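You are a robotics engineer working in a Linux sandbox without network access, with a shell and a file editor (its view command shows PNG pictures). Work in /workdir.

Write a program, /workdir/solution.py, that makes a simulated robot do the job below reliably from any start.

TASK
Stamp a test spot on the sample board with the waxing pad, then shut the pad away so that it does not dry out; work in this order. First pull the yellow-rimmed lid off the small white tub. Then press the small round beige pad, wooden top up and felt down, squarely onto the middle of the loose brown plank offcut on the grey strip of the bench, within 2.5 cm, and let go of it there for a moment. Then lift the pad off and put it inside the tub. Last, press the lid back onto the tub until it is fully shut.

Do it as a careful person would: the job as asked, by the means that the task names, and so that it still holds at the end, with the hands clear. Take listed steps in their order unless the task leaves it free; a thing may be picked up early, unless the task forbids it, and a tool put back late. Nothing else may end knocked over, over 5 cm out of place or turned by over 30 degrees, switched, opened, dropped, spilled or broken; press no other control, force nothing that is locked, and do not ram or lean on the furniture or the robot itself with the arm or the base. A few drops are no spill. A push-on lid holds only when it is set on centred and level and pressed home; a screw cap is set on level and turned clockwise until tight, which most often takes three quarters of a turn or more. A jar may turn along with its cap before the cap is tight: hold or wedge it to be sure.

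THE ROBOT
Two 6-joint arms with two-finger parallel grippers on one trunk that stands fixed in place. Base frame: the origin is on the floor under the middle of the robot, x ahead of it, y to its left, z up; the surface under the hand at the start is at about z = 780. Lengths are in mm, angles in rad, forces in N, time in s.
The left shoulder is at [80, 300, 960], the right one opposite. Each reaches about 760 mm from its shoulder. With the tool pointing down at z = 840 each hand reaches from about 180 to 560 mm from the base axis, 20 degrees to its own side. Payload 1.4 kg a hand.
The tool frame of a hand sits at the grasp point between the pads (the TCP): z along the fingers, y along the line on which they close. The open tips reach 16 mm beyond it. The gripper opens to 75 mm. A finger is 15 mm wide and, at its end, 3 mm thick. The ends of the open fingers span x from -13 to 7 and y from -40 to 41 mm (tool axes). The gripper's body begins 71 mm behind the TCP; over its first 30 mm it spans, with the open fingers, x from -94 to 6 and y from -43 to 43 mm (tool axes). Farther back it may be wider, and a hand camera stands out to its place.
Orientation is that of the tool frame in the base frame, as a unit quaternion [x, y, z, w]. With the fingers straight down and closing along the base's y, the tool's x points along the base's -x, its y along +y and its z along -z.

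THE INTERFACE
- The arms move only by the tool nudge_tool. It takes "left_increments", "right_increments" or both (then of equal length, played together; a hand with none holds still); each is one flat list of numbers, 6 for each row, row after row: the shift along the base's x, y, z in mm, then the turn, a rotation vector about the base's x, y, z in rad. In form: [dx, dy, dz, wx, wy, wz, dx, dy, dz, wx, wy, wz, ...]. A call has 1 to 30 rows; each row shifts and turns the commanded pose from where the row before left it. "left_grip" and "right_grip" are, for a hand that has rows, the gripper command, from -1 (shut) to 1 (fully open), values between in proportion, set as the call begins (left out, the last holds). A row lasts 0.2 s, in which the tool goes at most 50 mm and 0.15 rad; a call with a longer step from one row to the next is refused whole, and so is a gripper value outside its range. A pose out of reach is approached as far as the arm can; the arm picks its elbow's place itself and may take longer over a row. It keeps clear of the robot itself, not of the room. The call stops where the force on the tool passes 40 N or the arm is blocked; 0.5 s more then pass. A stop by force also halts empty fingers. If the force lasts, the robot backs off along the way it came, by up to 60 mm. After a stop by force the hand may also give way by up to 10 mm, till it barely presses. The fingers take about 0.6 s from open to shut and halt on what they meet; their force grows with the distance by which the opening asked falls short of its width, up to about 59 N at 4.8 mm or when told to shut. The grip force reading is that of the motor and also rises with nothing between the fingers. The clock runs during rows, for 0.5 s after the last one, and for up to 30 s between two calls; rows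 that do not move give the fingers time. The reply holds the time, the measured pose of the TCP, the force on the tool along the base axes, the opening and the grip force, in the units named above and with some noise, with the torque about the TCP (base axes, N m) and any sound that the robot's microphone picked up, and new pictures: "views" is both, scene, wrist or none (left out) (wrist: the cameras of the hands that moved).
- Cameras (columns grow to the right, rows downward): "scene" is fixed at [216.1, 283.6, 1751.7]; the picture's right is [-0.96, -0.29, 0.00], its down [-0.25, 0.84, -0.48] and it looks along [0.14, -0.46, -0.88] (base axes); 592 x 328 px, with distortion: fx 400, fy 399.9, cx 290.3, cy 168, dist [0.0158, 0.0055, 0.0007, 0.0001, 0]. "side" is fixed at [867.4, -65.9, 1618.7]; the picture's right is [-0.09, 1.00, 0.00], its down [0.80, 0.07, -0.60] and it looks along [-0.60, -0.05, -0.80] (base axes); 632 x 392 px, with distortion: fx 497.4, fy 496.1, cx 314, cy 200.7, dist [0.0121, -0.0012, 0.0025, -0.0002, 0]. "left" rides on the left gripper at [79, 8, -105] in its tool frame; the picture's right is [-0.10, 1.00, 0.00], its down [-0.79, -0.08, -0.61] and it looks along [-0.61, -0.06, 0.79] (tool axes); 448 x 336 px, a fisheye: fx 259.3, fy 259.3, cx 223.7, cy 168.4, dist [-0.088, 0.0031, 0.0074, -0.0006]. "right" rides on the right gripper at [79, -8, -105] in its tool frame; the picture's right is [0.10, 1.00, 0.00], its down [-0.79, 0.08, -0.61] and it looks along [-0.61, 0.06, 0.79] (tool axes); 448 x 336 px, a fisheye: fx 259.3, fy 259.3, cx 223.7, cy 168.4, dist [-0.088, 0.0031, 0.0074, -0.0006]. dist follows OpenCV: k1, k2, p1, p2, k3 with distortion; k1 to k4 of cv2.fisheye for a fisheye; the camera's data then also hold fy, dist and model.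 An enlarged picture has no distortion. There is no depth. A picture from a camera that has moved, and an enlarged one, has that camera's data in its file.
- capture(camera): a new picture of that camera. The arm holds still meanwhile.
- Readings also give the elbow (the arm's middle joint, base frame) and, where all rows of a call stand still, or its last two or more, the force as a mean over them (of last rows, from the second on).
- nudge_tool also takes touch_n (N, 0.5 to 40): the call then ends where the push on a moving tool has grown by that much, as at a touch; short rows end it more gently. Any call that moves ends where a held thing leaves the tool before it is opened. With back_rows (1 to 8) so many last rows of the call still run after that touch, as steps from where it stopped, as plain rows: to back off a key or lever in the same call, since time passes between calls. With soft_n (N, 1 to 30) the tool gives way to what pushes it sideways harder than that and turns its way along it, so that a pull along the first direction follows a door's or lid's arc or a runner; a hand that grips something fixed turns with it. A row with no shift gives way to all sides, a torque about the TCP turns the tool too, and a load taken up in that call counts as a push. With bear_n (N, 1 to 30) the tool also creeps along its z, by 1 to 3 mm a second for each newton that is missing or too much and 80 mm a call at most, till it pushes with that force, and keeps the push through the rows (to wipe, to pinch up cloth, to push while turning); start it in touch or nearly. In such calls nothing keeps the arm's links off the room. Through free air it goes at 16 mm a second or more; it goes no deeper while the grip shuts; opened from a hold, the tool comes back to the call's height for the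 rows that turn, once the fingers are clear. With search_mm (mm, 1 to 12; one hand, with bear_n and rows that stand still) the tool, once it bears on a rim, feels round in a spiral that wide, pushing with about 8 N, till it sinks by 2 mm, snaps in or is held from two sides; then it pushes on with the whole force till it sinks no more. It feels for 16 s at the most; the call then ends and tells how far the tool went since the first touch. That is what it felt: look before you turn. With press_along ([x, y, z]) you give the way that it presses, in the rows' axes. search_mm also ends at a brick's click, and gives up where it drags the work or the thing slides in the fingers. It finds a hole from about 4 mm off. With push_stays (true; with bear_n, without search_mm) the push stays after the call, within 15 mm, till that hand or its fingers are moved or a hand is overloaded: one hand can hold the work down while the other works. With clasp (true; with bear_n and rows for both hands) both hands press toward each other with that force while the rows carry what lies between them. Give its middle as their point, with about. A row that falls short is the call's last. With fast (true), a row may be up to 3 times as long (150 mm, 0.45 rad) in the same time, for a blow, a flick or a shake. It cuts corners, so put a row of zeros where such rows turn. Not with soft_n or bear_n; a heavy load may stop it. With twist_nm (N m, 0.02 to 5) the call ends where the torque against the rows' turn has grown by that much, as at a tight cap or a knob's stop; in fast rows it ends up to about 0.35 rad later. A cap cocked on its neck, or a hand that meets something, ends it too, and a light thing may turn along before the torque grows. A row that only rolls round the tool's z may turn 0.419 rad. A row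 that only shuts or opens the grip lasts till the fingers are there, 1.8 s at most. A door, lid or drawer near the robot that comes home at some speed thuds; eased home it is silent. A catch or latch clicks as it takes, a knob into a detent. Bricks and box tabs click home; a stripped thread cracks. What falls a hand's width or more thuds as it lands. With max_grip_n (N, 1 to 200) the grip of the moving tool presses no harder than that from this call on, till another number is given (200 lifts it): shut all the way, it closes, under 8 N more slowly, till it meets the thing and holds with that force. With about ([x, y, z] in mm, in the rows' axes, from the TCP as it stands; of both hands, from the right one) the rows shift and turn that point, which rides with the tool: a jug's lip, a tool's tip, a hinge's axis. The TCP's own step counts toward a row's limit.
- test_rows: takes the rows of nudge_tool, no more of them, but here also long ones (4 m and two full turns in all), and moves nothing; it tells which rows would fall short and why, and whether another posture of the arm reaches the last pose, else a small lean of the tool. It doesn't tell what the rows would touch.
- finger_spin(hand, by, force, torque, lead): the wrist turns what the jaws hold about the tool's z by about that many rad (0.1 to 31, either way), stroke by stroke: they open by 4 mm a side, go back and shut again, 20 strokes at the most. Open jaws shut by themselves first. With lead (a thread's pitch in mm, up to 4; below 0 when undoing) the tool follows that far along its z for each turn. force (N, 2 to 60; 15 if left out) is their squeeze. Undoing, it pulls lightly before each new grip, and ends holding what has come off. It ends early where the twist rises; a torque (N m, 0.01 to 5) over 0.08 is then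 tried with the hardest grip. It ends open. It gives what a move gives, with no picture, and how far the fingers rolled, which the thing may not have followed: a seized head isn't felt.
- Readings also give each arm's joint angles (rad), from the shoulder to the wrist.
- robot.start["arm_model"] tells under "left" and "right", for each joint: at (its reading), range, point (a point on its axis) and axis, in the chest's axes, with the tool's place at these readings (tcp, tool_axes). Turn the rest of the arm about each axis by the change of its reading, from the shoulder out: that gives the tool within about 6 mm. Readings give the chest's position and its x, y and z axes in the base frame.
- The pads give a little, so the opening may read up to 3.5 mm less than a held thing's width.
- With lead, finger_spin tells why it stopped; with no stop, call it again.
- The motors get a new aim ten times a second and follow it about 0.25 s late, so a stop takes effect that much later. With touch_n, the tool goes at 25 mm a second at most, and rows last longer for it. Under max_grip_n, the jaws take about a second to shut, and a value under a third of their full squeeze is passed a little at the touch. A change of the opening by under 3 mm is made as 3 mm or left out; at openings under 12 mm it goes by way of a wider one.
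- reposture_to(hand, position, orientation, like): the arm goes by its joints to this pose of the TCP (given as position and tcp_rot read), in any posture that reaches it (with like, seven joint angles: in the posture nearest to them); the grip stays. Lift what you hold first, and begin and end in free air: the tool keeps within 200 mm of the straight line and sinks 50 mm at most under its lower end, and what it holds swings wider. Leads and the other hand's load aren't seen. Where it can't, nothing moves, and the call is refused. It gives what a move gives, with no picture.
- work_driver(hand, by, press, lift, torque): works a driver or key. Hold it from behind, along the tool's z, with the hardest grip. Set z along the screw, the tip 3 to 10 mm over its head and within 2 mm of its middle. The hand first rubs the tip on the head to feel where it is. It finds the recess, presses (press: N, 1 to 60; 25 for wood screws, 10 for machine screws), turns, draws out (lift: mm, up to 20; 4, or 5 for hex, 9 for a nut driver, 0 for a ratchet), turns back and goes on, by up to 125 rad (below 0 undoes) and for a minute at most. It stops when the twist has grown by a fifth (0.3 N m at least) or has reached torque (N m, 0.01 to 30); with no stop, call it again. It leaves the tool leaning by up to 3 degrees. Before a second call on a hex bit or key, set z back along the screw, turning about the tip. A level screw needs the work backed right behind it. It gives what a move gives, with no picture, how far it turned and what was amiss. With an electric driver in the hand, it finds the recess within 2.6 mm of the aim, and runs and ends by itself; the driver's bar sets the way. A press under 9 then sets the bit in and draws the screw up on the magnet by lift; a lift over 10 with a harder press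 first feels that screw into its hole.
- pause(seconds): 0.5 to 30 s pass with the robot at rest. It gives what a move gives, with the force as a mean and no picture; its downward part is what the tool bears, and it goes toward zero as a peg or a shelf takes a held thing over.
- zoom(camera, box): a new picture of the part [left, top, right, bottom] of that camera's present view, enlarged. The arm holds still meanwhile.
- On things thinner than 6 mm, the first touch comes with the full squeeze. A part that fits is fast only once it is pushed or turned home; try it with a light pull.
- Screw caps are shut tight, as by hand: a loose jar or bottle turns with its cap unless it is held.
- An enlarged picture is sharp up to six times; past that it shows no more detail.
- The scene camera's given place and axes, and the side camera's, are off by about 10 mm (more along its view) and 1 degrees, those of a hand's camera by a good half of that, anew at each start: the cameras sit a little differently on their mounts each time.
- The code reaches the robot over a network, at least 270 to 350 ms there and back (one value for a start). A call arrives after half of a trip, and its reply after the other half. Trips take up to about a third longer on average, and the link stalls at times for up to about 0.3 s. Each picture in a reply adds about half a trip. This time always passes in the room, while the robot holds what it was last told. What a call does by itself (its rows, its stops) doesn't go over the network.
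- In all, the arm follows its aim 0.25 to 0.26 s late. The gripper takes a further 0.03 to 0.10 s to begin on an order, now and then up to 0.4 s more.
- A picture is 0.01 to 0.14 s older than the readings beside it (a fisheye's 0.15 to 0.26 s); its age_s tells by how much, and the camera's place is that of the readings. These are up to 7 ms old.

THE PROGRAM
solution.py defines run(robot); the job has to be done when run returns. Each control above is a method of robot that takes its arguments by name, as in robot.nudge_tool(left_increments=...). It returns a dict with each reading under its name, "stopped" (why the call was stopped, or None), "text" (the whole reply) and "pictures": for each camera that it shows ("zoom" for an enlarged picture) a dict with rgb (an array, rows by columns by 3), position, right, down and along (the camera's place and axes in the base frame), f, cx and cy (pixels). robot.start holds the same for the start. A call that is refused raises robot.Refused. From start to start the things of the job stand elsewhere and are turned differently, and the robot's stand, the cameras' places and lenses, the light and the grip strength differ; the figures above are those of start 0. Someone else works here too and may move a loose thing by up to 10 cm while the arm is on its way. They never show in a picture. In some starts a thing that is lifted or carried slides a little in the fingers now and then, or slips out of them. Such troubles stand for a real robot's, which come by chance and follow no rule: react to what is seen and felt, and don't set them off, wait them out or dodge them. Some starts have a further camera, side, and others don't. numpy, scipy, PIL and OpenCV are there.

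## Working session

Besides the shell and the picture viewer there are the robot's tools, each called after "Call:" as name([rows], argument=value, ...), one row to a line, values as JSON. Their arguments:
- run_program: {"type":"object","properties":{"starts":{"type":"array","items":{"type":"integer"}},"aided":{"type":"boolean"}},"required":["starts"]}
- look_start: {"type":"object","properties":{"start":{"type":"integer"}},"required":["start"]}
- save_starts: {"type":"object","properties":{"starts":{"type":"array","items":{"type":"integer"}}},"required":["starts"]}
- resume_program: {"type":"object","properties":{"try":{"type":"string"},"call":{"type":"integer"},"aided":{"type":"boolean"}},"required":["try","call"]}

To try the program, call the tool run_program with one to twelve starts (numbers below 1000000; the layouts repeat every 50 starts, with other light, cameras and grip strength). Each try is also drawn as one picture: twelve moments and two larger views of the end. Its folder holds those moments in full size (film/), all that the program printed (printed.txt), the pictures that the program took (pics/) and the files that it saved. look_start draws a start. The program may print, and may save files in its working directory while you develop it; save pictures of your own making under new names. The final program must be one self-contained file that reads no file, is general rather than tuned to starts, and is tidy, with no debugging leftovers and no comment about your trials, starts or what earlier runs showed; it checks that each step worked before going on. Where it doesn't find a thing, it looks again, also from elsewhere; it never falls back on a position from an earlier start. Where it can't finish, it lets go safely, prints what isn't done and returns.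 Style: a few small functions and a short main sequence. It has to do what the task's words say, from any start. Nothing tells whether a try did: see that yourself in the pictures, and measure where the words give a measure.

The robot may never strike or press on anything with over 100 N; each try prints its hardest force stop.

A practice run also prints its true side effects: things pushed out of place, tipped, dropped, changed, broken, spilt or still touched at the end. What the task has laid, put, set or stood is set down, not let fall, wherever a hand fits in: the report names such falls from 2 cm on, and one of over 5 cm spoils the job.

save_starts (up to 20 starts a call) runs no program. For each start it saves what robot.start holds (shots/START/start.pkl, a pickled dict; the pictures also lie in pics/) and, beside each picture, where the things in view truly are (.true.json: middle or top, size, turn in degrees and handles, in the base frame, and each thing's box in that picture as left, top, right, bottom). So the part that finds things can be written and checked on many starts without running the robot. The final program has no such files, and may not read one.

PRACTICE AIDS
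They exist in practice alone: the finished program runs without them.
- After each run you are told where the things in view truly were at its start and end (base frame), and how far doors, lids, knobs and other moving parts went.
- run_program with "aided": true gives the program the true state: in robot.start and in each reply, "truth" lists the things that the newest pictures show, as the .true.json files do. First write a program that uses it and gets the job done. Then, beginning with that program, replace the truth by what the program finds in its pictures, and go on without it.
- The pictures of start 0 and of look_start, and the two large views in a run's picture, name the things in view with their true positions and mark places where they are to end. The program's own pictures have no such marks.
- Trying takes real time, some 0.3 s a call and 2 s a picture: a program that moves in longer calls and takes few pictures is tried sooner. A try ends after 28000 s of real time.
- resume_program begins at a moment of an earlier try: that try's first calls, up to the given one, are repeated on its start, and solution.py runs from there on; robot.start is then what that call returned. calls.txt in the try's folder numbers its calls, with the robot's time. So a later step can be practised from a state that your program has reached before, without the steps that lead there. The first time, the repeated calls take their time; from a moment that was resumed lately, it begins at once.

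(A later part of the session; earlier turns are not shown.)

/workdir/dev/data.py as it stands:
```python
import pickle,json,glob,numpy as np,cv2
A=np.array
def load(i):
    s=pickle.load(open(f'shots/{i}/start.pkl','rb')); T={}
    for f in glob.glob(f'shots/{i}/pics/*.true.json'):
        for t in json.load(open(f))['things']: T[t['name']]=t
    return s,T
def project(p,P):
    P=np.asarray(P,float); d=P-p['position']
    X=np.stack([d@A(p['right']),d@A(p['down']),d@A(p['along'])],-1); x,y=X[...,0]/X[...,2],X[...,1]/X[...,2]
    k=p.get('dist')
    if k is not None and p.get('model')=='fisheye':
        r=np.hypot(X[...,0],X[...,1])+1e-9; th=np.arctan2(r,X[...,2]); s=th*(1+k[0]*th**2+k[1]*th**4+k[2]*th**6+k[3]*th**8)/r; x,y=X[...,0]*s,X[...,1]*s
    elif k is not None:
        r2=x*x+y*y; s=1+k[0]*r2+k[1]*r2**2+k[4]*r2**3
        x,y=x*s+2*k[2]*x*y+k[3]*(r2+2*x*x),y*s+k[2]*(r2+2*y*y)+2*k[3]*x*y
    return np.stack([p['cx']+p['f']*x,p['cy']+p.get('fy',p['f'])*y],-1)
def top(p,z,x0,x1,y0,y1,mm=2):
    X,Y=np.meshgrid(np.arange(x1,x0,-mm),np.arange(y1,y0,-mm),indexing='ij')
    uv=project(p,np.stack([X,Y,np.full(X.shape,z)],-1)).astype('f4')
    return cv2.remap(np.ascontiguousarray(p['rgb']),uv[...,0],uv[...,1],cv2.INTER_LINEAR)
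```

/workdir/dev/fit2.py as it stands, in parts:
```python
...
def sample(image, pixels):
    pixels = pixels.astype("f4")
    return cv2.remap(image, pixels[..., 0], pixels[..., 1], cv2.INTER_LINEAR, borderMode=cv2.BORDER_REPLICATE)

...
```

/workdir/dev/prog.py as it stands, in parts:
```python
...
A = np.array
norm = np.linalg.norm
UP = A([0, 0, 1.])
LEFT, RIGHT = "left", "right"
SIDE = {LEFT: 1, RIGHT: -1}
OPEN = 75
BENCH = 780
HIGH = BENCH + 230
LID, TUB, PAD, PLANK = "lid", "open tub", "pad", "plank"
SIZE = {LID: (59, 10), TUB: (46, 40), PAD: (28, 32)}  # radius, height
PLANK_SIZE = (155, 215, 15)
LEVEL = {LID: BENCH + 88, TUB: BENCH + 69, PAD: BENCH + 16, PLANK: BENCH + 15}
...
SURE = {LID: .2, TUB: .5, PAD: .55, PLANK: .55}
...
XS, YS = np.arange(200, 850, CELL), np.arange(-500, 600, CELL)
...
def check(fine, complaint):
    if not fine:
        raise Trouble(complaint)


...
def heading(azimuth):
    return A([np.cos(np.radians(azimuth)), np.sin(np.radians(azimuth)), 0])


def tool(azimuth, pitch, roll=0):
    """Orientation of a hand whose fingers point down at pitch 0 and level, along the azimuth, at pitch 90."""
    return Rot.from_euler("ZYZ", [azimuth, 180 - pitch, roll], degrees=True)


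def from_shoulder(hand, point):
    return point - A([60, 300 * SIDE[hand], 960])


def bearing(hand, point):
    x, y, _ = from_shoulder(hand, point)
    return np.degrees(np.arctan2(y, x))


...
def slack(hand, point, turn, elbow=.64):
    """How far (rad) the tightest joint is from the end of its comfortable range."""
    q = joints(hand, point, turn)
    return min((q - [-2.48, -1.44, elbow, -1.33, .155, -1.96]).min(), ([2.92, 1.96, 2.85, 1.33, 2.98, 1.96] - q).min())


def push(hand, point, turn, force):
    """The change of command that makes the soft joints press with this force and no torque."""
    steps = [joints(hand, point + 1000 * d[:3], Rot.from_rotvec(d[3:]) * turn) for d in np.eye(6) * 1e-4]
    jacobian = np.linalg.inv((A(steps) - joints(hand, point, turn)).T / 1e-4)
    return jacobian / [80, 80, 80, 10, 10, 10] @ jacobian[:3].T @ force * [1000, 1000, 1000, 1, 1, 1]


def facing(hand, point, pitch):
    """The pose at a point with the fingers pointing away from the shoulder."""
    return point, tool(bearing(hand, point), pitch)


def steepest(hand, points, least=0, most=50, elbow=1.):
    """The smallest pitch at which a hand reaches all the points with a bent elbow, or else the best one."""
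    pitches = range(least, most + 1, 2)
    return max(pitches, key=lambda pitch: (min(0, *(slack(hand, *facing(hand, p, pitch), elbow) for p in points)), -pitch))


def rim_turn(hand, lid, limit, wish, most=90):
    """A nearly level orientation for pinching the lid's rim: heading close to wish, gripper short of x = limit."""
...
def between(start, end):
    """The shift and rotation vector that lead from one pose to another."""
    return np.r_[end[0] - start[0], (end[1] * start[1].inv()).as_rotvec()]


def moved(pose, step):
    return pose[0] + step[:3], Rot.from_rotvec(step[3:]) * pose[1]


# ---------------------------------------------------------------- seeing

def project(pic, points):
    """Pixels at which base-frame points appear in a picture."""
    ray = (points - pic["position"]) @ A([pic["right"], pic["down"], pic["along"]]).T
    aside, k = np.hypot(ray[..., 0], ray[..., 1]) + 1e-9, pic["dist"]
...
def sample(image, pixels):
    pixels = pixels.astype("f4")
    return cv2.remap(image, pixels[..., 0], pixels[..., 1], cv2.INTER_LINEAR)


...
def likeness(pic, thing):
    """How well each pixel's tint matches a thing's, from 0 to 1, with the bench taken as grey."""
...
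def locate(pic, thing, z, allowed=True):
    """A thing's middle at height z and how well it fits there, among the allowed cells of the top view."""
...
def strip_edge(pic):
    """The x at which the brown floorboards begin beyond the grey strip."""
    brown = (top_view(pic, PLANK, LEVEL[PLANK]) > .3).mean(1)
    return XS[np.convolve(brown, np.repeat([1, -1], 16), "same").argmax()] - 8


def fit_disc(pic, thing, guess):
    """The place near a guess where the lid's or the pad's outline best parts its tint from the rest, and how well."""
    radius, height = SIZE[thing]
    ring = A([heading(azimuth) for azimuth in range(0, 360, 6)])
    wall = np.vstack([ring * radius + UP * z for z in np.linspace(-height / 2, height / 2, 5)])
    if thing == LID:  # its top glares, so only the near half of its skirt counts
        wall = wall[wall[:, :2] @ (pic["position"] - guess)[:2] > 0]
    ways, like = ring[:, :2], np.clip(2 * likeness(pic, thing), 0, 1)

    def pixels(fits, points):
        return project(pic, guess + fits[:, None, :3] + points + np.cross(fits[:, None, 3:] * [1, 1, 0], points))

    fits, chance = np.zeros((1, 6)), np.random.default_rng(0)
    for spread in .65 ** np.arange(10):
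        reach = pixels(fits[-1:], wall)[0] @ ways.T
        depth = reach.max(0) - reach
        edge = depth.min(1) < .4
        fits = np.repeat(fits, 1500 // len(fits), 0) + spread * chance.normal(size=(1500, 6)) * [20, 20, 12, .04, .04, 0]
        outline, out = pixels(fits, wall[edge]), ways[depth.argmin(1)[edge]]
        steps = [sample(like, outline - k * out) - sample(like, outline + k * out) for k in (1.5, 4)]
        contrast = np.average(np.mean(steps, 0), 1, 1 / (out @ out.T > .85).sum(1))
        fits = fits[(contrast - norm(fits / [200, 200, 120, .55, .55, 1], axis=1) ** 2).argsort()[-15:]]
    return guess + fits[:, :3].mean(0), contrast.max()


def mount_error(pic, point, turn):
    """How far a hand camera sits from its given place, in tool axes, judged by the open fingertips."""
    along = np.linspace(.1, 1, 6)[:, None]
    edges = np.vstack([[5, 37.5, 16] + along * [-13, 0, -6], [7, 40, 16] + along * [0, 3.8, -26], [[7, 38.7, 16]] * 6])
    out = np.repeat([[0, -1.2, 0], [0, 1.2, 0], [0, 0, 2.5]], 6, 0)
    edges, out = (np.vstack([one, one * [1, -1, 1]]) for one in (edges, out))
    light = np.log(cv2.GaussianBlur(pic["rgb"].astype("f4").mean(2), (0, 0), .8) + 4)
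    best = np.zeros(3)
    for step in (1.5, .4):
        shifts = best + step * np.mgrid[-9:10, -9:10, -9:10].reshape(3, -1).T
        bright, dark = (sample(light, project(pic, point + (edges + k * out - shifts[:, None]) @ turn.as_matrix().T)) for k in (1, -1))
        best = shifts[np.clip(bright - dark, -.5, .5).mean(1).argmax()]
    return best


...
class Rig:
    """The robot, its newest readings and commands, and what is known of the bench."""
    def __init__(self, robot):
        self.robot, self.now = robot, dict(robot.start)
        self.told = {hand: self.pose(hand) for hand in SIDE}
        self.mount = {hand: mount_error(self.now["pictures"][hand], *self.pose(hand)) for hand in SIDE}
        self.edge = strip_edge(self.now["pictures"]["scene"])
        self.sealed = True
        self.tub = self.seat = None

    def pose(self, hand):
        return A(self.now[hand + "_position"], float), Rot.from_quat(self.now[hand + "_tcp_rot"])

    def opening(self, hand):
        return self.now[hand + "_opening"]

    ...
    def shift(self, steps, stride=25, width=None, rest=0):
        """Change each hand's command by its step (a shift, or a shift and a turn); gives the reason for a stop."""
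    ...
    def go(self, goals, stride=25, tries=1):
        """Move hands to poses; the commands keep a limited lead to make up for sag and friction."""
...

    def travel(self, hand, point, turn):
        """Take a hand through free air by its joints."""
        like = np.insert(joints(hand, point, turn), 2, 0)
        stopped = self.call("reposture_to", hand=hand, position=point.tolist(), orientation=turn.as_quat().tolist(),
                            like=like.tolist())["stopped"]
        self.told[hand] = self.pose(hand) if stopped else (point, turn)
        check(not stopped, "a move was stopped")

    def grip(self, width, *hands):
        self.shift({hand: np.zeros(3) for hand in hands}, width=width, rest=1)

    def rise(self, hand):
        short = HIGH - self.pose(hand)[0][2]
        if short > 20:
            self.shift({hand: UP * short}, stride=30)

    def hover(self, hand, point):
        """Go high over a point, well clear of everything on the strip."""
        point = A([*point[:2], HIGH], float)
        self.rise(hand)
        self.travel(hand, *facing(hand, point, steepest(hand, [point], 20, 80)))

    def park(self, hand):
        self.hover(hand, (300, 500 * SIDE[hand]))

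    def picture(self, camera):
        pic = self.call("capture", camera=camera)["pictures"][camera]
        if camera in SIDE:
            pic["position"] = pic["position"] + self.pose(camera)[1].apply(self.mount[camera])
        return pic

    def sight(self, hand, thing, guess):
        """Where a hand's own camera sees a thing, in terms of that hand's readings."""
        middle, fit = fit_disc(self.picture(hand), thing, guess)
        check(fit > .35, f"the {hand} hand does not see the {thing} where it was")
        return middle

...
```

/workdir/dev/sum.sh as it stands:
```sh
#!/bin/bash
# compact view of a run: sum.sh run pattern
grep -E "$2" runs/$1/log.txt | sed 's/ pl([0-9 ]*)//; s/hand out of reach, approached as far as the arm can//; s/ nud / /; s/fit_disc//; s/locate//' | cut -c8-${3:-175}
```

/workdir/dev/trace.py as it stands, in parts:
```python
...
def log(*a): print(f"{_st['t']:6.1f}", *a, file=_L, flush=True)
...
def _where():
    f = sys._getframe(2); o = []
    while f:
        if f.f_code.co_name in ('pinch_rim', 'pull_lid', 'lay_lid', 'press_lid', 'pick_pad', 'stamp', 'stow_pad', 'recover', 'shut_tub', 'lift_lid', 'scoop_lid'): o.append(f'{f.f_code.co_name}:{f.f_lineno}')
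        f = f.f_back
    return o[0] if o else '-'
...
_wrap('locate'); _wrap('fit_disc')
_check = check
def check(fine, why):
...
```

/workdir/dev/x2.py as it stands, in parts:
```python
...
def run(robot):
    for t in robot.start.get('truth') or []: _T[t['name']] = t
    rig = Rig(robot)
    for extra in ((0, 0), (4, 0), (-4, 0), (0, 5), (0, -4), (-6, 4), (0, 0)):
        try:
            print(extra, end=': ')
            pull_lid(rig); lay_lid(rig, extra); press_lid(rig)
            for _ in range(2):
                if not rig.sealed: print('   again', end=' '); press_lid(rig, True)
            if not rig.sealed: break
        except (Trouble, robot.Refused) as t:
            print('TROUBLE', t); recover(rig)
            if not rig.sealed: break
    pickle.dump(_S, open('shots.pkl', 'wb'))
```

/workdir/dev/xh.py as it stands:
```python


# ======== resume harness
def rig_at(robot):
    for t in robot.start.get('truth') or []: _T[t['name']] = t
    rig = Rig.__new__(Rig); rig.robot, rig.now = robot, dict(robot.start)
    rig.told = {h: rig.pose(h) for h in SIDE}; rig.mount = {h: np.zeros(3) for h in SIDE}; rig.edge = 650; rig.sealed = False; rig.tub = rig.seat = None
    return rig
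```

View /workdir/viz/m.png

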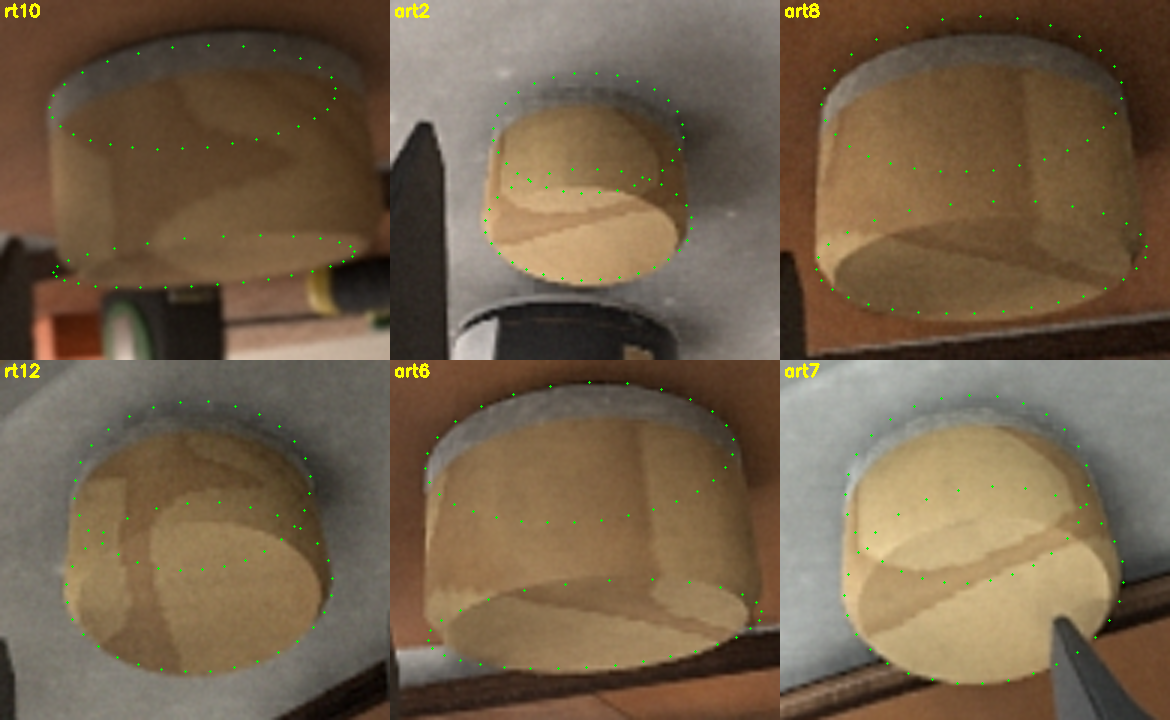

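```bash
cd /workdir && cat > /tmp/q.py <<'EOF'
import pickle,numpy as np
np.set_printoptions(precision=1,suppress=True,linewidth=200)
R=pickle.load(open('/tmp/cmp.pkl','rb')); Q=[r for r in R if r[2].startswith('pinch')]; D=[]
for i in range(len(Q)-2):
    a,b=Q[i],Q[i+2]
    if a[0]==b[0] and b[1]-a[1]<=4 and a[5][2]>915 and b[5][2]<915:
        w=(b[6]-b[5])*[1,1,0]; w/=np.linalg.norm(w); l=np.cross([0,0,1],w)
        D.append([w[1]<0]+[x for k in range(2) for d in [a[4][k][0]-b[4][1][0]] for x in (d@w,d@l,d[2])])
D=np.array(D)
for s in(1,0): E=D[D[:,0]==s,1:]; print(len(E),'mean',E.mean(0),'sd',E.std(0),'min',E.min(0),'max',E.max(0))
EOF
python3 /tmp/q.py; sed -n 1,200p dev/t5.py; python3 - <<'EOF'
import glob,pickle
n=0;m=0
for f in glob.glob('/workdir/shots/*/start.pkl'):
    n+=1; m+='side' in pickle.load(open(f,'rb'))['pictures']
print(n,m)
EOF
```

```text
49 mean [-1.2  7.  -6.  -4.7  5.7 -4.6] sd [6.2 4.9 3.7 7.4 3.8 4.4] min [-15.4   0.8 -11.3 -19.2  -0.2 -18.6] max [ 8.4 18.4  1.1 10.7 15.4  6.3]
42 mean [ 1.  -1.5 -2.  -1.5 -1.3 -0.6] sd [3.8 3.6 2.5 4.3 3.5 3.2] min [ -7.9  -8.6 -13.5 -11.   -8.1  -7.2] max [16.   5.3  2.9  9.5  5.   6. ]
import sys,os; sys.path.insert(0,'dev')
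from data import load
from prog import *
np.set_printoptions(precision=2,suppress=True,linewidth=200)
ids=sorted(int(d) for d in os.listdir('shots')); rows=[]
for i in ids:
    s,T=load(i); p=s['pictures']['scene']; e=strip_edge(p); ok=(XS[:,None]<e+20)&(YS>-400); r=[i]; E={}
    for n,name in((LID,'lid'),(PAD,'felt wax pad'),(PLANK,'plank offcut')):
        c,f=locate(p,n,LEVEL[n],ok); E[n]=c[:2]-T[name]['centre'][:2]
        r+=[f,locate(p,n,LEVEL[n],ok&(np.hypot(XS[:,None]-c[0],YS-c[1])>70))[1]]
    rows.append(r+[*(E[PLANK]-E[PAD]),*(E[LID]-E[PAD])])
R=A(rows); print('mean',R.mean(0)); print('sd',R.std(0)); print('min',R.min(0)); print('max',R.max(0))
print(R[(np.abs(R[:,-4:]).max(1)>10)|((R[:,[1,3,5]]-R[:,[2,4,6]]).min(1)<.15)])
70 70
```

```bash
cd /workdir && cat > dev/jumps.py <<'EOF'
import sys,glob,re,numpy as np
for d in sorted(sum([glob.glob('runs/'+a) for a in sys.argv[1:]],[])):
    prev=None
    for l in open(d+'/log.txt'):
        m=re.search(r'(\d+) (\S+) (?:nud|rep) (.*) \| tub\((.*?)\)\d* lid\((.*?)\)\d* pad\((.*?)\)(\d*) pl\((.*?)\)',l)
        if not m: continue
        v={k:np.array(m[i].split(),float) for k,i in(('tub',4),('pad',6),('pl',8))}
        held=re.search(r'l\([^)]*\) F\([^)]*\) o5\d',m[3])
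        if prev:
            for k in v:
                dd=np.linalg.norm((v[k]-prev[0][k])[:2])
                if dd>12 and not(k=='pad' and (held or prev[2])): print(d[5:],m[1],m[2],k,prev[0][k],'->',v[k],int(dd),'| before',prev[1][:16],'after',m[3][:16])
        prev=(v,m[3],held)
EOF
python3 dev/jumps.py '02[3-8]*'; dev/sum.sh 025_start2 'stow_pad' 260 | sed 's/tub([^)]*)0 lid([^)]*)[0-9]*//' | head -8
```

```text
024_start2 178 pinch_rim:349 tub [ 587. -127.  825.] -> [ 591. -115.  825.] 12 | before l(544 -55 874) F after l(544 -55 874) F
024_start2 178 pinch_rim:349 pad [ 596. -142.  800.] -> [ 599. -130.  800.] 12 | before l(544 -55 874) F after l(544 -55 874) F
024_start3 52 pick_pad:447 pad [552. -36. 796.] -> [563. -89. 796.] 54 | before l(525 -27 932) F after l(519 -17 872) F
025_start0 38 recover:526 pl [488.  40.] -> [490.  54.] 14 | before l(480 -155 866)  after l(481 -124 851) 
025_start1 172 recover:525 tub [ 376. -133.  852.] -> [ 363. -150.  825.] 21 | before l(395 -60 891) F after l(394 -66 907) F
025_start1 172 recover:525 pad [ 380. -140.  827.] -> [ 359. -147.  800.] 22 | before l(395 -60 891) F after l(394 -66 907) F
025_start10 82 pick_pad:462 pad [476.  91. 811.] -> [459.  99. 811.] 18 | before l(496 74 818) F( after l(501 71 822) F(
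025_start2 52 pick_pad:458 pad [429.   5. 796.] -> [477. -45. 796.] 69 | before l(431 25 893) F( after l(432 3 844) F(1
025_start28 73 pick_pad:458 pad [514. -30. 796.] -> [548.  61. 796.] 97 | before l(481 -8 882) F( after l(508 -23 840) F
025_start6 88 stow_pad:505 tub [567. -33. 825.] -> [553. -23. 825.] 17 | before l(585 -52 850) F after l(566 -36 915) F
025_start7 52 pick_pad:458 pad [387. 147. 796.] -> [396. 176. 796.] 30 | before l(371 168 894) F after l(380 158 837) F
025_start8 80 pick_pad:458 pad [506. 211. 811.] -> [465. 246. 811.] 53 | before l(460 246 888) F after l(492 215 864) F
025_start8 101 stow_pad:503 tub [ 463. -140.  825.] -> [ 476. -143.  833.] 13 | before l(480 -159 888)  after l(495 -176 883) 
025_start8 179 recover:526 tub [ 479. -138.  825.] -> [ 472. -158.  839.] 21 | before r(454 -197 907)  after r(444 -231 900) 
025_start8 179 recover:526 pad [ 490. -151.  800.] -> [ 472. -164.  809.] 22 | before r(454 -197 907)  after r(444 -231 900) 
025_start8 180 recover:527 tub [ 472. -158.  839.] -> [ 480. -128.  825.] 31 | before r(444 -231 900)  after r(444 -228 978) 
025_start8 180 recover:527 pad [ 472. -164.  809.] -> [ 476. -145.  800.] 19 | before r(444 -231 900)  after r(444 -228 978) 
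   see stow_pad:491  open tub (583 -131 849) fit 0.83  err (9 13 24)
   see stow_pad:492  pad (530 205 811) fit 0.80  err (11 14 -0)
98 stow_pad:496 l(532 184 913) F(-1 0 -0) o0 |  pad(548 180 811)0 !! ['stopped in row 5 (left hand): the held thing left the tool; the commanded pose is now the measured one']
99 stow_pad:499 l(561 -138 932) F(-0 0 1) o0 |  pad(548 180 811)0
100 stow_pad:500 l(579 -155 902) F(-7 6 0) o0 |  pad(548 180 811)0
TROUBLE stow_pad:501 the pad left the fingers
   see stow_pad:491  open tub (582 -135 849) fit 0.31  err (8 9 24)
TROUBLE stow_pad:491 the open tub is not to be seen
```

```bash
cd /workdir && for r in 025_start6 025_start8 025_start28 025_start7 025_start12 025_start1; do echo $r; dev/sum.sh $r 'stow_pad:(50[0-5])' 170 | sed 's/ lid([^)]*)[0-9]*//; s/stow_pad//; s/!!.*/!!/' | tail -5; done
```

```text
025_start6
84 :500 l(588 -49 915) F(-7 5 -2) o51 | tub(567 -33 825)0 pad(573 -30 896)1
85 :502 l(588 -50 890) F(3 -2 3) o51 | tub(567 -33 825)0 pad(573 -31 871)1
86 :503 l(585 -52 850) F(1 -0 1) o51 | tub(567 -33 825)0 pad(570 -34 832)1
87 :504 l(585 -52 850) F(-2 2 3) o53 | tub(567 -33 825)0 pad(569 -35 800)0
88 :505 l(566 -36 915) F(-4 3 -2) o64 | tub(553 -23 825)0 pad(554 -24 800)0
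025_start8
99 :500 l(480 -158 906) F(-7 6 -2) o52 | tub(463 -140 825)0 pad(473 -139 891)6
100 :502 l(480 -159 888) F(3 -4 6) o52 | tub(463 -140 825)0 pad(473 -140 873)6
101 :503 l(495 -176 883) F(1 -0 7) o52 | tub(476 -143 833)12 pad(489 -158 868)13
102 :504 l(488 -165 868) F(-0 1 7) o65 | tub(475 -140 830)8 pad(484 -150 804)8
103 :505 l(464 -140 900) F(2 -2 -2) o65 | tub(476 -141 825)0 pad(488 -153 800)0
025_start28
124 :500 l(654 -156 903) F(-8 7 1) o52 | tub(654 -161 825)0 pad(648 -149 883)53
125 :502 l(654 -156 882) F(-4 4 2) o52 | tub(654 -161 825)0 pad(648 -149 862)53
126 :503 l(658 -159 882) F(-1 2 3) o52 | tub(654 -161 825)0 pad(653 -152 863)57
127 :504 l(658 -161 884) F(-4 3 4) o65 | tub(654 -161 825)0 pad(670 -165 800)0
128 :505 l(635 -142 923) F(6 -4 -2) o65 | tub(654 -161 825)0 pad(670 -165 800)0
025_start7
103 :500 l(528 -215 898) F(-4 4 -0) o51 | tub(512 -203 825)0 pad(513 -207 891)37
104 :502 l(529 -216 871) F(1 -1 2) o51 | tub(512 -203 825)0 pad(513 -208 864)37
105 :503 l(533 -220 850) F(-0 1 4) o51 | tub(512 -203 825)0 pad(518 -212 844)39
106 :504 l(536 -220 856) F(-0 -1 4) o64 | tub(516 -206 825)0 pad(527 -219 800)0
107 :505 l(514 -198 904) F(5 -6 -1) o65 | tub(516 -206 825)0 pad(527 -219 800)0
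025_start12
86 :500 l(458 -201 912) F(-4 4 -0) o50 | tub(440 -184 825)0 pad(447 -179 895)4
87 :502 l(457 -202 885) F(2 -2 3) o50 | tub(440 -184 825)0 pad(446 -179 869)4
88 :503 l(465 -212 881) F(-2 4 9) o50 | tub(447 -185 829)5 pad(453 -192 864)8
89 :504 l(464 -213 881) F(-3 3 8) o64 | tub(449 -188 831)9 pad(459 -197 804)9
90 :505 l(443 -184 910) F(3 -2 -0) o65 | tub(445 -182 825)0 pad(457 -195 800)0
025_start1
85 :500 l(380 -140 893) F(2 -3 1) o52 | tub(373 -123 825)0 pad(369 -133 892)3
86 :502 l(379 -136 865) F(4 -3 1) o52 | tub(373 -123 825)0 pad(368 -129 864)4
87 :503 l(390 -142 841) F(4 -0 8) o52 | tub(376 -129 830)7 pad(380 -134 841)1
88 :504 l(390 -142 842) F(-1 3 6) o60 | tub(378 -133 830)7 pad(382 -137 804)7
89 :505 l(366 -118 884) F(0 0 -2) o65 | tub(376 -130 825)0 pad(381 -137 800)0
```

```bash
cd /workdir && cat > dev/x3.py <<'EOF'
def run(robot):
    rig = rig_at(robot); P = []
    for step in ([0, 0, 0], [0, 0, 30]):
        rig.shift({LEFT: A(step, float)}, rest=1)
        P.append(dict(pic=rig.picture(LEFT), T=dict(_T), pose=rig.pose(LEFT)))
    pickle.dump(P, open('tub.pkl', 'wb'))
EOF
cat dev/prog.py dev/trace.py dev/xh.py dev/x3.py > solution.py; for r in 025_start8 025_start28 025_start7; do dev/sum.sh $r 'stow_pad:499' 60; done
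```

```text
98 stow_pad:499 l(469 -137 941) F(-4 5 -2) o52 | tub(
122 stow_pad:499 l(634 -137 928) F(-6 5 1) o52 | tub(
101 stow_pad:499 l(512 -196 934) F(-5 6 -2) o51 | tub
```

Call:
resume_program(try="025_start8", call=97, aided=true)

```text
start 8: the program ran to its end; ended at 139 s after 4 calls; force stops 0; side effects: wax pad is still touched; filler tub/cap is still touched; picture: runs/029_start8/film.png
truly, at the start (base frame, mm): wood filler tub middle [463.0, -140.0, 825.0], turned -41.0 degrees; felt wax pad middle [404.0, 70.0, 796.0], turned 21.0 degrees; plank offcut middle [510.0, 216.0, 787.0], turned 93.0 degrees; lid middle [463.0, -140.0, 868.0], turned -41.0 degrees; floor wax tin middle [470.0, 480.0, 794.0], turned 90.0 degrees; moisture meter middle [495.0, -600.0, 791.0], turned 180.0 degrees; rubber mallet middle [740.0, 170.0, 827.0], turned 98.0 degrees; spray bottle middle [750.0, 470.0, 933.0], turned -100.0 degrees; tape measure middle [715.0, -50.0, 831.0], turned 120.0 degrees; spray bottle trigger middle [756.0, 506.0, 1023.0], turned to -0.0 degrees (shut 0.0, open 20.0); tapping block middle [820.0, -188.0, 813.0], turned 38.0 degrees
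truly, at the end (base frame, mm): wood filler tub middle [463.0, -140.0, 825.0], turned -39.0 degrees; felt wax pad middle [463.0, 244.0, 941.0], turned 40.0 degrees; plank offcut middle [510.0, 216.0, 787.0], turned 93.0 degrees; lid middle [492.0, -254.0, 905.0], turned -61.0 degrees; rubber mallet middle [740.0, 170.0, 827.0], turned 98.0 degrees; floor wax tin middle [470.0, 480.0, 794.0], turned 90.0 degrees; moisture meter middle [495.0, -600.0, 791.0], turned 180.0 degrees; spray bottle middle [750.0, 470.0, 933.0], turned -100.0 degrees; tape measure middle [715.0, -50.0, 831.0], turned 120.0 degrees; tapping block middle [820.0, -188.0, 813.0], turned 38.0 degrees; spray bottle trigger middle [756.0, 506.0, 1023.0], turned to -0.0 degrees (shut 0.0, open 20.0); masking tape middle [880.0, 370.0, 810.0], turned 90.0 degrees
truly, parts that move: spray bottle trigger turns from 0 (shut) to 20 (open) degrees: -0 at the start, -0 to -0 on the way, -0 at the end
```

```bash
cd /workdir && dev/sum.sh 025_start1 'pinch_rim|pull_lid' 200 | sed 's/ pad([^)]*)[0-9]*//; s/pinch_rim//; s/pull_lid//' | grep -v see | awk '$1>=156 && $1<=171' | sed -n '1,5p;8p;11p;14,16p'; python3 - <<'EOF'
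import glob,re
for d in sorted(glob.glob('runs/02[4-8]*')):
    o=[];prev=None;k=0
    for l in open(d+'/log.txt'):
        if 'pull_lid' in l and ' nud ' in l:
            k+=1
            if 'pop' in l:
                f=re.findall(r'F\(\S+ \S+ (\S+)\)',prev); t=re.search(r'tub\(\S+ \S+ (\d+)\)(\d+)',prev)
                o.append(f"{k}:{int(t[1])-825}/{t[2]}")
        elif 'pinch_rim' in l: k=0
        if ' nud ' in l: prev=l
    print(d[5:],*o,end='; ')
EOF
```

```text
156 :357 l(397 -60 864) F(-0 8 1) o18 r(350 -191 870) F(-3 -7 -1) o18 | tub(381 -129 825)0 lid(0 -1 1)0
157 :358 l(397 -60 864) F(-2 6 3) o18 r(350 -191 869) F(-1 -2 -2) o18 | tub(381 -129 825)0 lid(0 -1 1)0
158 :359 l(398 -59 865) F(1 6 -0) o8 r(352 -191 868) F(-2 -3 0) o9 | tub(382 -129 825)0 lid(0 0 0)0 !! ['heard: snap']
159 :361 l(398 -59 865) F(1 4 0) o8 r(351 -192 868) F(-0 1 1) o9 | tub(382 -129 825)0 lid(0 0 0)0
160 :373 l(397 -59 866) F(3 2 -3) o8 r(351 -192 869) F(0 0 -3) o9 | tub(382 -129 825)0 lid(0 -1 0)0
163 :373 l(396 -60 867) F(5 0 -9) o8 r(350 -192 874) F(3 -1 -11) o9 | tub(379 -130 827)2 lid(2 0 0)2
166 :373 l(395 -60 873) F(5 1 -8) o8 r(349 -192 883) F(2 -1 -12) o9 | tub(377 -132 834)5 lid(3 2 0)5
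169 :373 l(395 -60 885) F(4 0 -9) o8 r(349 -192 895) F(1 -2 -9) o9 | tub(377 -132 845)5 lid(3 1 1)5
170 :373 l(395 -60 888) F(6 -2 -11) o8 r(349 -193 898) F(1 -0 -10) o9 | tub(376 -133 848)5 lid(4 2 0)5
171 :373 l(395 -60 891) F(4 1 -8) o8 r(349 -193 902) F(1 -1 -9) o9 | tub(376 -133 852)5 lid(4 2 0)5
024_start2 4:1/1; 024_start3 9:2/4; 024_start4; 024_start5 3:0/1; 025_start0; 025_start1; 025_start10 4:0/1; 025_start11; 025_start12 5:3/5; 025_start14; 025_start2 5:0/1; 025_start28 10:4/5; 025_start6 5:2/3; 025_start7 4:0/0; 025_start8 4:0/0 6:0/1; 025_start9; 026_start1; 027_start1 4:0/1 4:0/1 4:0/1 4:0/1 3:0/0; 027_start28 10:4/6 14:5/8 15:6/8 12:5/7 8:2/3; 027_start6 4:2/3; 027_start7 9:2/4 4:1/1 6:1/1 4:0/1 7:2/3; 028_start28 7:2/4 13:5/8 8:3/4 9:3/5 11:4/6; 028_start6 5:2/4 6:3/5 5:3/4 6:3/5; 028_start7 8:2/3 7:2/3 6:1/2 5:0/1 5:1/1 9:3/4 4:0/1; 028_start9 11:2/4; 
```

```bash
cd /workdir && cp dev/prog.py dev/prog_v1.py && python3 - <<'EOF'
s=open('dev/prog.py').read()
def cut(a,b,new):
    global s
    i=s.index(a); j=s.index(b,i) if b else len(s); s=s[:i]+new+s[j:]
def rep(a,b):
    global s
    assert s.count(a)==1,a; s=s.replace(a,b)
rep("HIGH = BENCH + 230\n","CLEAR, HIGH = BENCH + 175, BENCH + 230\n")
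rep("SIZE = {LID: (59, 10), TUB: (46, 40), PAD: (28, 32)}  # radius, height","SIZE = {LID: (59, 10), TUB: (46, 0), PAD: (27.5, 29)}  # radius and height of what shows")
rep('''    return pose[0] + step[:3], Rot.from_rotvec(step[3:]) * pose[1]
''','''    return pose[0] + step[:3], Rot.from_rotvec(step[3:]) * pose[1]


def swung(hand, pose, angle):
    """A pose turned about the upright through the shoulder."""
    turn, arm = Rot.from_euler("z", angle, degrees=True), from_shoulder(hand, pose[0])
    return pose[0] - arm + turn.apply(arm), turn * pose[1]
''')
rep("pixels[..., 1], cv2.INTER_LINEAR)","pixels[..., 1], cv2.INTER_LINEAR, borderMode=cv2.BORDER_REPLICATE)")
cut("def fit_disc","def mount_error",'''def on_plank(pic, point):
    around = point + A([[42 * heading(azimuth) for azimuth in range(0, 360, 6)]]) - SIZE[PAD][1] / 2 * UP
    return (sample(likeness(pic, PLANK), project(pic, around)) > .3).mean() > .45


def outline(thing, eye):
    """Lines, anticlockwise as seen from the eye, along those edges of the lid or the pad that show clearly."""
    radius, height = SIZE[thing]
    toward, half = np.degrees([np.arctan2(eye[1], eye[0]), np.arccos(min(.9, radius / norm(eye[:2])))])
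    near, far = (radius * A([heading(toward + a) for a in np.linspace(start, half, 20)]) for start in (-half, 360 - half))
    top = UP * height / 2
    side = np.outer(np.linspace(-.7, .7, 11), top)
    return [near[-1] - side, near[0] + side] + ([near + top, near[::-1] - top] if thing == LID else [far + top])


def fit_disc(pic, thing, guess):
    """The place near a guess where the lid's or the pad's outline best parts its tint from the rest, and how well."""
    like = np.clip(2 * likeness(pic, thing), 0, 1)
    fits, chance = np.zeros((1, 6)), np.random.default_rng(0)
    for spread in .65 ** np.arange(10):
        middle = guess + fits[-1, :3]
        lines = outline(thing, pic["position"] - middle)
        points = np.vstack([(line[1:] + line[:-1]) / 2 for line in lines])
        out = np.vstack([np.diff(project(pic, middle + line), axis=0) for line in lines]) @ [[0, -1], [1, 0]]
        out /= norm(out, axis=1, keepdims=True)
        fits = np.repeat(fits, 1500 // len(fits), 0) + spread * chance.normal(size=(1500, 6)) * [20, 20, 12, .04, .04, 0]
        pixels = project(pic, guess + fits[:, None, :3] + points + np.cross(fits[:, None, 3:], points))
        contrast = np.mean([sample(like, pixels - k * out) - sample(like, pixels + k * out) for k in (1.5, 4)], (0, 2))
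        fits = fits[(contrast - norm(fits / [200, 200, 120, .55, .55, 1], axis=1) ** 2).argsort()[-15:]]
    return guess + fits[:, :3].mean(0), contrast.max()


''')
rep('''        self.sealed = True
        self.tub = self.seat = None
''','''        self.cameras = [camera for camera in ("scene", "side", LEFT) if camera in self.now["pictures"]]
        self.blind = 0  # how often the present step has missed a thing
        self.sealed, self.tub, self.taken = True, None, {}
''')
cut("    def travel(","    def grip(",'''    def travel(self, hand, point, turn):
        """Swing a hand through free air, round its shoulder."""
        start = self.told[hand]
        swing = bearing(hand, point) - bearing(hand, start[0])
        step = between(start, swung(hand, (point, turn), -swing))
        for share in np.linspace(0, 1, int(abs(swing) / 30) + 2)[1:]:
            goal = swung(hand, moved(start, share * step), share * swing)
            check(not self.shift({hand: between(self.told[hand], goal)}, stride=30), "a move was stopped")

''')
cut("    def rise(","    def hover(",'''    def rise(self, hand):
        """Lift a hand clear of the tub, drawing it in as far as keeps the elbow bent."""
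        point, turn = self.pose(hand)
        if point[2] < CLEAR - 10:
            steps = [UP * (CLEAR - point[2]) - heading(bearing(hand, point)) * back for back in (0, 20, 40)]
            self.shift({hand: max(steps, key=lambda step: min(0, slack(hand, point + step, turn, .9)))})

''')
cut("    def sight(",None,'''    def sight(self, hand, thing, guess, within):
        """Where a hand's own camera sees a thing, in terms of that hand's readings."""
        middle, fit = fit_disc(self.picture(hand), thing, guess)
        check(fit > .25 and norm(middle - guess) < within, f"the {thing} is no longer where it was")
        return middle

    def overview(self):
        """A picture of the strip: from the scene camera, or from elsewhere when that has missed a thing twice."""
        camera = self.cameras[max(0, self.blind - 1) % len(self.cameras)]
        if camera == LEFT:
            self.rise(LEFT)
            self.travel(LEFT, A([self.edge - 170, 60, BENCH + 380]), tool(-20, 50))
        return self.picture(camera)

    def spot(self, thing, z=None):
        """Where a thing is seen on the strip, or None."""
        pic, allowed = self.overview(), (XS[:, None] < self.edge + 20) & (YS > -400)
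        if thing == PAD:
            allowed &= np.hypot(XS[:, None] - self.tub[0], YS - self.tub[1]) > 70
        middle, fit = locate(pic, thing, z or LEVEL[thing], allowed)
        if thing == PAD and on_plank(pic, middle):
            middle, fit = locate(pic, thing, LEVEL[PAD] + PLANK_SIZE[2], allowed)
        return middle if fit > SURE[thing] else None

    def find(self, thing, z=None):
        middle = self.spot(thing, z)
        self.blind += middle is None
        check(middle is not None, f"the {thing} is not to be seen")
        return middle


# ---------------------------------------------------------------- the lid

def holds(rig, hand, thing):
    return abs(rig.opening(hand) - {LID: 8.5, PAD: 54}[thing]) < 6


def pinch_rim(rig):
    """Pinch the lid's rim from both sides with level fingers; gives each hand's heading."""
    for hand in SIDE:
        rig.park(hand)
    rig.grip(45, LEFT, RIGHT)
    lid = rig.tub = rig.find(LID)
    right, right_turn = rim_turn(RIGHT, lid, rig.edge - 50, 90)
    left, left_turn = rim_turn(LEFT, lid, rig.edge, right - 140)
    ways, turns = {LEFT: heading(left), RIGHT: heading(right)}, {LEFT: left_turn, RIGHT: right_turn}
    seen = {LEFT: lid, RIGHT: lid}

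    def poses(back, rise):
        return {hand: (seen[hand] - ways[hand] * back + UP * rise, turns[hand]) for hand in SIDE}

    for hand, pose in poses(115, 85).items():
        rig.travel(hand, *pose)
    for back, rise, within, stride in ((105, 14, 70, 25), (88, 6, 40, 6), (77, 2, 30, 6)):
        seen = {hand: rig.sight(hand, LID, seen[hand], within) for hand in SIDE}
        rig.go(poses(back, rise), stride, tries=2)
    rig.shift({hand: ways[hand] * 6 for hand in SIDE}, stride=3)
    rig.grip(18, LEFT, RIGHT)
    rig.shift({hand: ways[hand] * -3 for hand in SIDE})
    rig.grip(0, LEFT, RIGHT)
    check(all(holds(rig, hand, LID) for hand in SIDE), "the fingers missed the lid's rim")
    rig.shift({hand: ways[hand] * -3 for hand in SIDE})
    return ways


def lift_lid(rig, way):
    """Pull the pinched lid up with both hands, then take a deeper grip on it with the right one."""
    start = rig.pose(RIGHT)
    for _ in range(25):
        if rig.pose(RIGHT)[0][2] > start[0][2] + 32:
            break
        check(not rig.shift({hand: UP * (4 if rig.sealed else 10) for hand in SIDE}, stride=4), "the lid left the fingers")
    check(not rig.sealed, "the lid did not come off")
    apart = rig.pose(RIGHT)[0] - rig.pose(LEFT)[0] + 16 * way
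    rig.grip(24, RIGHT)
    rig.go({RIGHT: (rig.pose(LEFT)[0] + apart, start[1])}, stride=6, tries=3)
    rig.grip(0, RIGHT)
    check(holds(rig, RIGHT, LID), "the right hand did not get the lid")
    rig.taken[RIGHT] = start[0] + 16 * way + 10 * UP, start[1]


def pull_lid(rig):
    """Take the lid off and hold it beside the tub in the right hand."""
    ways = pinch_rim(rig)
    seats = {hand: rig.pose(hand) for hand in SIDE}
    try:
        lift_lid(rig, ways[RIGHT])
    except Trouble:
        rig.go(seats, stride=4)
        rig.grip(30, LEFT, RIGHT)
        raise
    rig.grip(OPEN, LEFT)
    rig.shift({LEFT: ways[LEFT] * -35})
    rig.park(LEFT)
    middle = seats[RIGHT][0] + 62 * ways[RIGHT]
    aside = middle + 160 * heading(bearing(RIGHT, middle) - 102)
    aside[0] = min(aside[0], rig.edge - 115)
    aside[1] = middle[1] - np.sqrt(160 ** 2 - (aside[0] - middle[0]) ** 2)
    azimuth, turn = rim_turn(RIGHT, aside, rig.edge - 50, 90)
    rig.go({RIGHT: (aside - 45 * heading(azimuth) + 42 * UP, turn)}, stride=15, tries=2)
    check(holds(rig, RIGHT, LID), "the lid left the fingers")


def lay_lid(rig):
    """Lay the lid on the tub, a little beyond its middle, so that the far side of its skirt hangs over the rim."""
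    rig.tub = rig.find(TUB)
    azimuth, turn = rim_turn(RIGHT, rig.tub, rig.edge - 50, 90, 80)
    way, level = heading(azimuth), rig.taken[RIGHT][0][2] - 10 + 40 * (.07 - turn.apply(UP)[2])
    aim = rig.tub + 6 * way + 2 * heading(bearing(RIGHT, rig.tub) + 90)

    def miss():
        return (aim - rig.find(LID, LEVEL[LID] + rig.pose(RIGHT)[0][2] - level)) * [1, 1, 0]

    off = miss() + 45 * (rig.pose(RIGHT)[1].apply(UP) - turn.apply(UP))
    for rise in (36, 22, 13, 13):
        rig.go({RIGHT: (np.r_[(rig.pose(RIGHT)[0] + off)[:2], level + rise], turn)}, stride=12, tries=2)
        off = miss()
        if rise == 13 and norm(off) < 3:
            break
    check(norm(off) < 8 and holds(rig, RIGHT, LID), "the lid is not over the tub")
    rig.shift({RIGHT: -5 * UP}, stride=4)
    rig.grip(24, RIGHT)
    rig.shift({RIGHT: -55 * way}, stride=4)
    rig.shift({RIGHT: -20 * way + 30 * UP})


def centre_lid(rig):
    """Stroke the lid's overhanging side inward till it drops into its seat; gives its middle and the hand's turn."""
    rig.park(RIGHT)
    rig.grip(0, RIGHT)
    lid = rig.find(LID)
    ahead, off = bearing(RIGHT, lid), (lid - rig.tub) * [1, 1, 0]
    side = heading(ahead + 90) + (off / 4 if norm(off) > 8 else 0)
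    side /= norm(side)
    pitch = steepest(RIGHT, [lid + 90 * side, lid + 90 * side + 60 * UP, lid + 70 * UP])
    roll = np.degrees(np.arctan(side @ heading(ahead) / (side @ heading(ahead + 90))))
    turn = tool(ahead, pitch, roll)
    view = lid + 25 * UP - 50 * turn.apply(UP)
    rig.hover(RIGHT, view)
    rig.go({RIGHT: (view, turn)})
    lid = rig.sight(RIGHT, LID, lid, 70)
    rim = lid + turn.apply([3, 0, 0]) + 63 * side
    for out, rise, stride in ((25, 45, 15), (25, 4, 10), (10, 0, 5)):
        rig.go({RIGHT: (rim + out * side + rise * UP, turn)}, stride)
    rig.shift({RIGHT: -32 * side + 4 * UP}, stride=4, rest=1)
    rig.shift({RIGHT: 32 * side}, stride=10)
    rig.shift({RIGHT: 60 * UP}, stride=15)
    return lid - 4 * side, turn


def press_lid(rig, lid, turn):
    """Press the middle of the lid with the fingertips, harder and harder, until it snaps home."""
    point = lid + 5 * UP - turn.apply([7, 0, 16])
    rig.go({RIGHT: (point + 30 * UP, turn)}, stride=12)
    rig.go({RIGHT: (point + 15 * UP, turn)}, stride=12, tries=2)
    above = moved(rig.told[RIGHT], np.r_[35 * UP, 0, 0, 0])
    rig.go({RIGHT: (point, turn)}, stride=4)
    for _ in range(8):
        if rig.shift({RIGHT: push(RIGHT, point, turn, -4 * UP)}, stride=6, rest=1) or rig.sealed:
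            break
    rig.shift({RIGHT: between(rig.told[RIGHT], above)}, stride=15)
    check(rig.sealed, "the lid did not snap home")


def shut_tub(rig):
    if holds(rig, RIGHT, LID):
        lay_lid(rig)
    press_lid(rig, *centre_lid(rig))


# ---------------------------------------------------------------- the pad

def sag(point):
    """By how much the left hand's readings lie beyond its true place."""
    return 8 * heading(bearing(LEFT, point))


def pick_pad(rig, pad, least, rise):
    """Grip the pad across its side; gives the pitch and the offset from the overview's places to the hand's."""
    pitch = steepest(LEFT, [pad + sag(pad), pad + sag(pad) + 60 * UP], least)
    seen, turn = facing(LEFT, pad + sag(pad), pitch)
    axis = turn.apply(UP)
    rig.grip(OPEN, LEFT)
    rig.hover(LEFT, seen - 90 * axis)
    for back, within in ((90, 60), (55, 20), (22, 20)):
        rig.go({LEFT: (seen + rise * UP - back * axis, turn)})
        seen = rig.sight(LEFT, PAD, seen, within)
    rig.go({LEFT: (seen + rise * UP, turn)}, stride=8, tries=3)
    rig.grip(0, LEFT)
    check(holds(rig, LEFT, PAD), "the fingers missed the pad")
    rig.taken[LEFT] = rig.pose(LEFT)
    return pitch, rig.pose(LEFT)[0] - pad - sag(pad)


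def carry_pad(rig, point, turn, stride):
    rig.go({LEFT: (point, turn)}, stride, tries=1 if stride > 20 else 2)
    check(holds(rig, LEFT, PAD), "the pad left the fingers")


def stamp(rig):
    """Press the pad onto the middle of the plank and let go of it there."""
    plank, pad = rig.find(PLANK), rig.find(PAD)
    plank = plank + sag(plank) + 16 * UP
    pitch, offset = pick_pad(rig, pad, steepest(LEFT, [plank, plank + 60 * UP], 14), 5)
    point, turn = facing(LEFT, plank + offset, pitch)
    carry_pad(rig, np.r_[rig.pose(LEFT)[0][:2], point[2] + 35], rig.taken[LEFT][1], 22)
    carry_pad(rig, point + 30 * UP, turn, 22)
    carry_pad(rig, point + 10 * UP, turn, 10)
    carry_pad(rig, point - 5 * UP, turn, 5)
    step = push(LEFT, point, turn, -6 * UP)
    rig.shift({LEFT: step}, stride=6, rest=3)
    rig.shift({LEFT: -.8 * step}, stride=8)
    rig.grip(OPEN, LEFT)
    rig.shift({LEFT: -45 * turn.apply(UP) + 30 * UP}, stride=15)
    rig.park(LEFT)
    check(norm((rig.find(PAD) - rig.find(PLANK))[:2]) < 18, "the pad is off the plank's middle")


def stow_pad(rig):
    """Lower the pad into the tub as far as the fingers go, and let go."""
    rig.tub = tub = rig.find(TUB)
    pad = rig.find(PAD)
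    way = heading(bearing(LEFT, tub))
    tub = tub + sag(tub) + way * np.interp(from_shoulder(LEFT, tub) @ way, [600, 750], [0, -18]) + 12 * UP
    _, offset = pick_pad(rig, pad, steepest(LEFT, [tub, tub + 50 * UP], 22, 50, .7), 7)
    pitch = steepest(LEFT, [tub + offset, tub + offset + 50 * UP], 22, 80, .7)
    point, turn = facing(LEFT, tub + offset, pitch)
    carry_pad(rig, np.r_[rig.pose(LEFT)[0][:2], point[2] + 60], rig.taken[LEFT][1], 22)
    carry_pad(rig, point + 60 * UP - 25 * way, turn, 22)
    rig.peek()
    carry_pad(rig, point + 38 * UP, turn, 8)
    rig.peek()
    rig.go({LEFT: (point + 8 * UP, turn)}, stride=6)
    rig.shift({LEFT: UP * (.55 * pitch - 65)}, stride=5, rest=1)
    rig.grip(65, LEFT)
    rig.shift({LEFT: 80 * UP - 25 * way}, stride=12)
    rig.park(LEFT)
    rig.tub = rig.find(TUB)
    check(rig.spot(PAD) is None, "the pad is not in the tub")


# ---------------------------------------------------------------- the job

def let_go(rig, hand):
    """Put back what a hand holds, and take the hand out of the way."""
    if hand in rig.taken and holds(rig, hand, PAD if hand == LEFT else LID):
        point, turn = rig.taken.pop(hand)
        rig.rise(hand)
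        rig.travel(hand, np.r_[point[:2], CLEAR - 20], turn)
        rig.go({hand: (point, turn)}, stride=8, tries=2)
    rig.grip(OPEN if rig.opening(hand) > 48 else 30, hand)
    if rig.pose(hand)[0][2] < CLEAR - 10:
        rig.shift({hand: 8 * UP - 45 * rig.pose(hand)[1].apply(UP)}, stride=10)
    rig.park(hand)


def attempt(rig, step, *hands):
    """Try a step a few times, freeing these hands after each failure; tells whether it worked."""
    rig.blind = 0
    for _ in range(5):
        try:
            step(rig)
            return True
        except Trouble as trouble:
            print(f"{step.__name__}: {trouble}")
            for hand in hands:
                let_go(rig, hand)
    return False


def run(robot):
    rig = Rig(robot)
    opened = attempt(rig, pull_lid, LEFT, RIGHT)
    stamped = opened and attempt(rig, stamp, LEFT)
    stowed = stamped and attempt(rig, stow_pad, LEFT)
    shut = rig.sealed or attempt(rig, shut_tub)
    for hand in SIDE:
        let_go(rig, hand)
    steps = {"opening the tub": opened, "stamping": stamped, "putting the pad away": stowed, "shutting the tub": shut}
    missing = [name for name, done in steps.items() if not done]
    print("Not done: " + ", ".join(missing) if missing else "Done.")
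''')
rep("cv2.INTER_LINEAR, borderMode=cv2.BORDER_REPLICATE)","cv2.INTER_LINEAR, borderMode=cv2.BORDER_REPLICATE)")
open('dev/prog.py','w').write(s)
t=open('dev/trace.py').read()
t=t.replace("'recover', 'shut_tub', 'lift_lid', 'scoop_lid'","'let_go', 'shut_tub', 'lift_lid', 'centre_lid'")
t=t.replace("_check = check","def peek(s): _S.append(dict(f='peek', pic=s.picture(LEFT), thing=TUB, args=s.pose(LEFT), T=dict(_T), at=_where(), n=_st.get('n')))\nRig.peek = peek\n_check = check")
open('dev/trace.py','w').write(t)
EOF
cat > /tmp/arc.py <<'EOF'
import sys,os; sys.path.insert(0,'dev')
from data import load
from prog import *
np.set_printoptions(precision=2,suppress=True,linewidth=200)
def hov(h,p): p=A([*p[:2],HIGH],float); return facing(h,p,steepest(h,[p],20,80))
def worst(h,a,b):
    sw=bearing(h,b[0])-bearing(h,a[0]); st=between(a,swung(h,b,-sw)); w=9; prev=a
    for sh in np.linspace(0,1,int(abs(sw)/30)+2)[1:]:
        g=swung(h,moved(a,sh*st),sh*sw)
        w=min(w,*[slack(h,*moved(prev,k*between(prev,g))) for k in np.linspace(.1,1,10)]); prev=g
    return w,slack(h,*b)
R=[]
for i in range(30):
    s,T=load(i); lid=A(T['lid']['centre']); e=strip_edge(s['pictures']['scene']); r=[i]
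    ra,rt=rim_turn(RIGHT,lid,e-50,90); la,lt=rim_turn(LEFT,lid,e,ra-140)
    for h,a,t in((LEFT,la,lt),(RIGHT,ra,rt)): r+=worst(h,hov(h,(300,500*SIDE[h])),(lid-115*heading(a)+85*UP,t))
    r+=worst(LEFT,hov(LEFT,(300,500)),hov(LEFT,A(T['felt wax pad']['centre'])))+worst(RIGHT,hov(RIGHT,(300,-500)),hov(RIGHT,lid))
    r+=worst(LEFT,hov(LEFT,(300,500)),(A([e-170,60,BENCH+380]),tool(-20,50)))
    R.append(r)
R=A(R); print(R.min(0)); print(R[R[:,1:5].min(1)<-.05,:5])
# roll sign
for roll in(30,-30): print(roll, tool(0,0,roll).apply([0,1,0]))
EOF
python3 /tmp/arc.py
```

```text
[ 0.   -0.02 -0.02 -0.03 -0.03  0.09  0.09  0.11  0.11 -0.4  -0.4 ]
[]
30 [0.5  0.87 0.  ]
-30 [-0.5   0.87 -0.  ]
```

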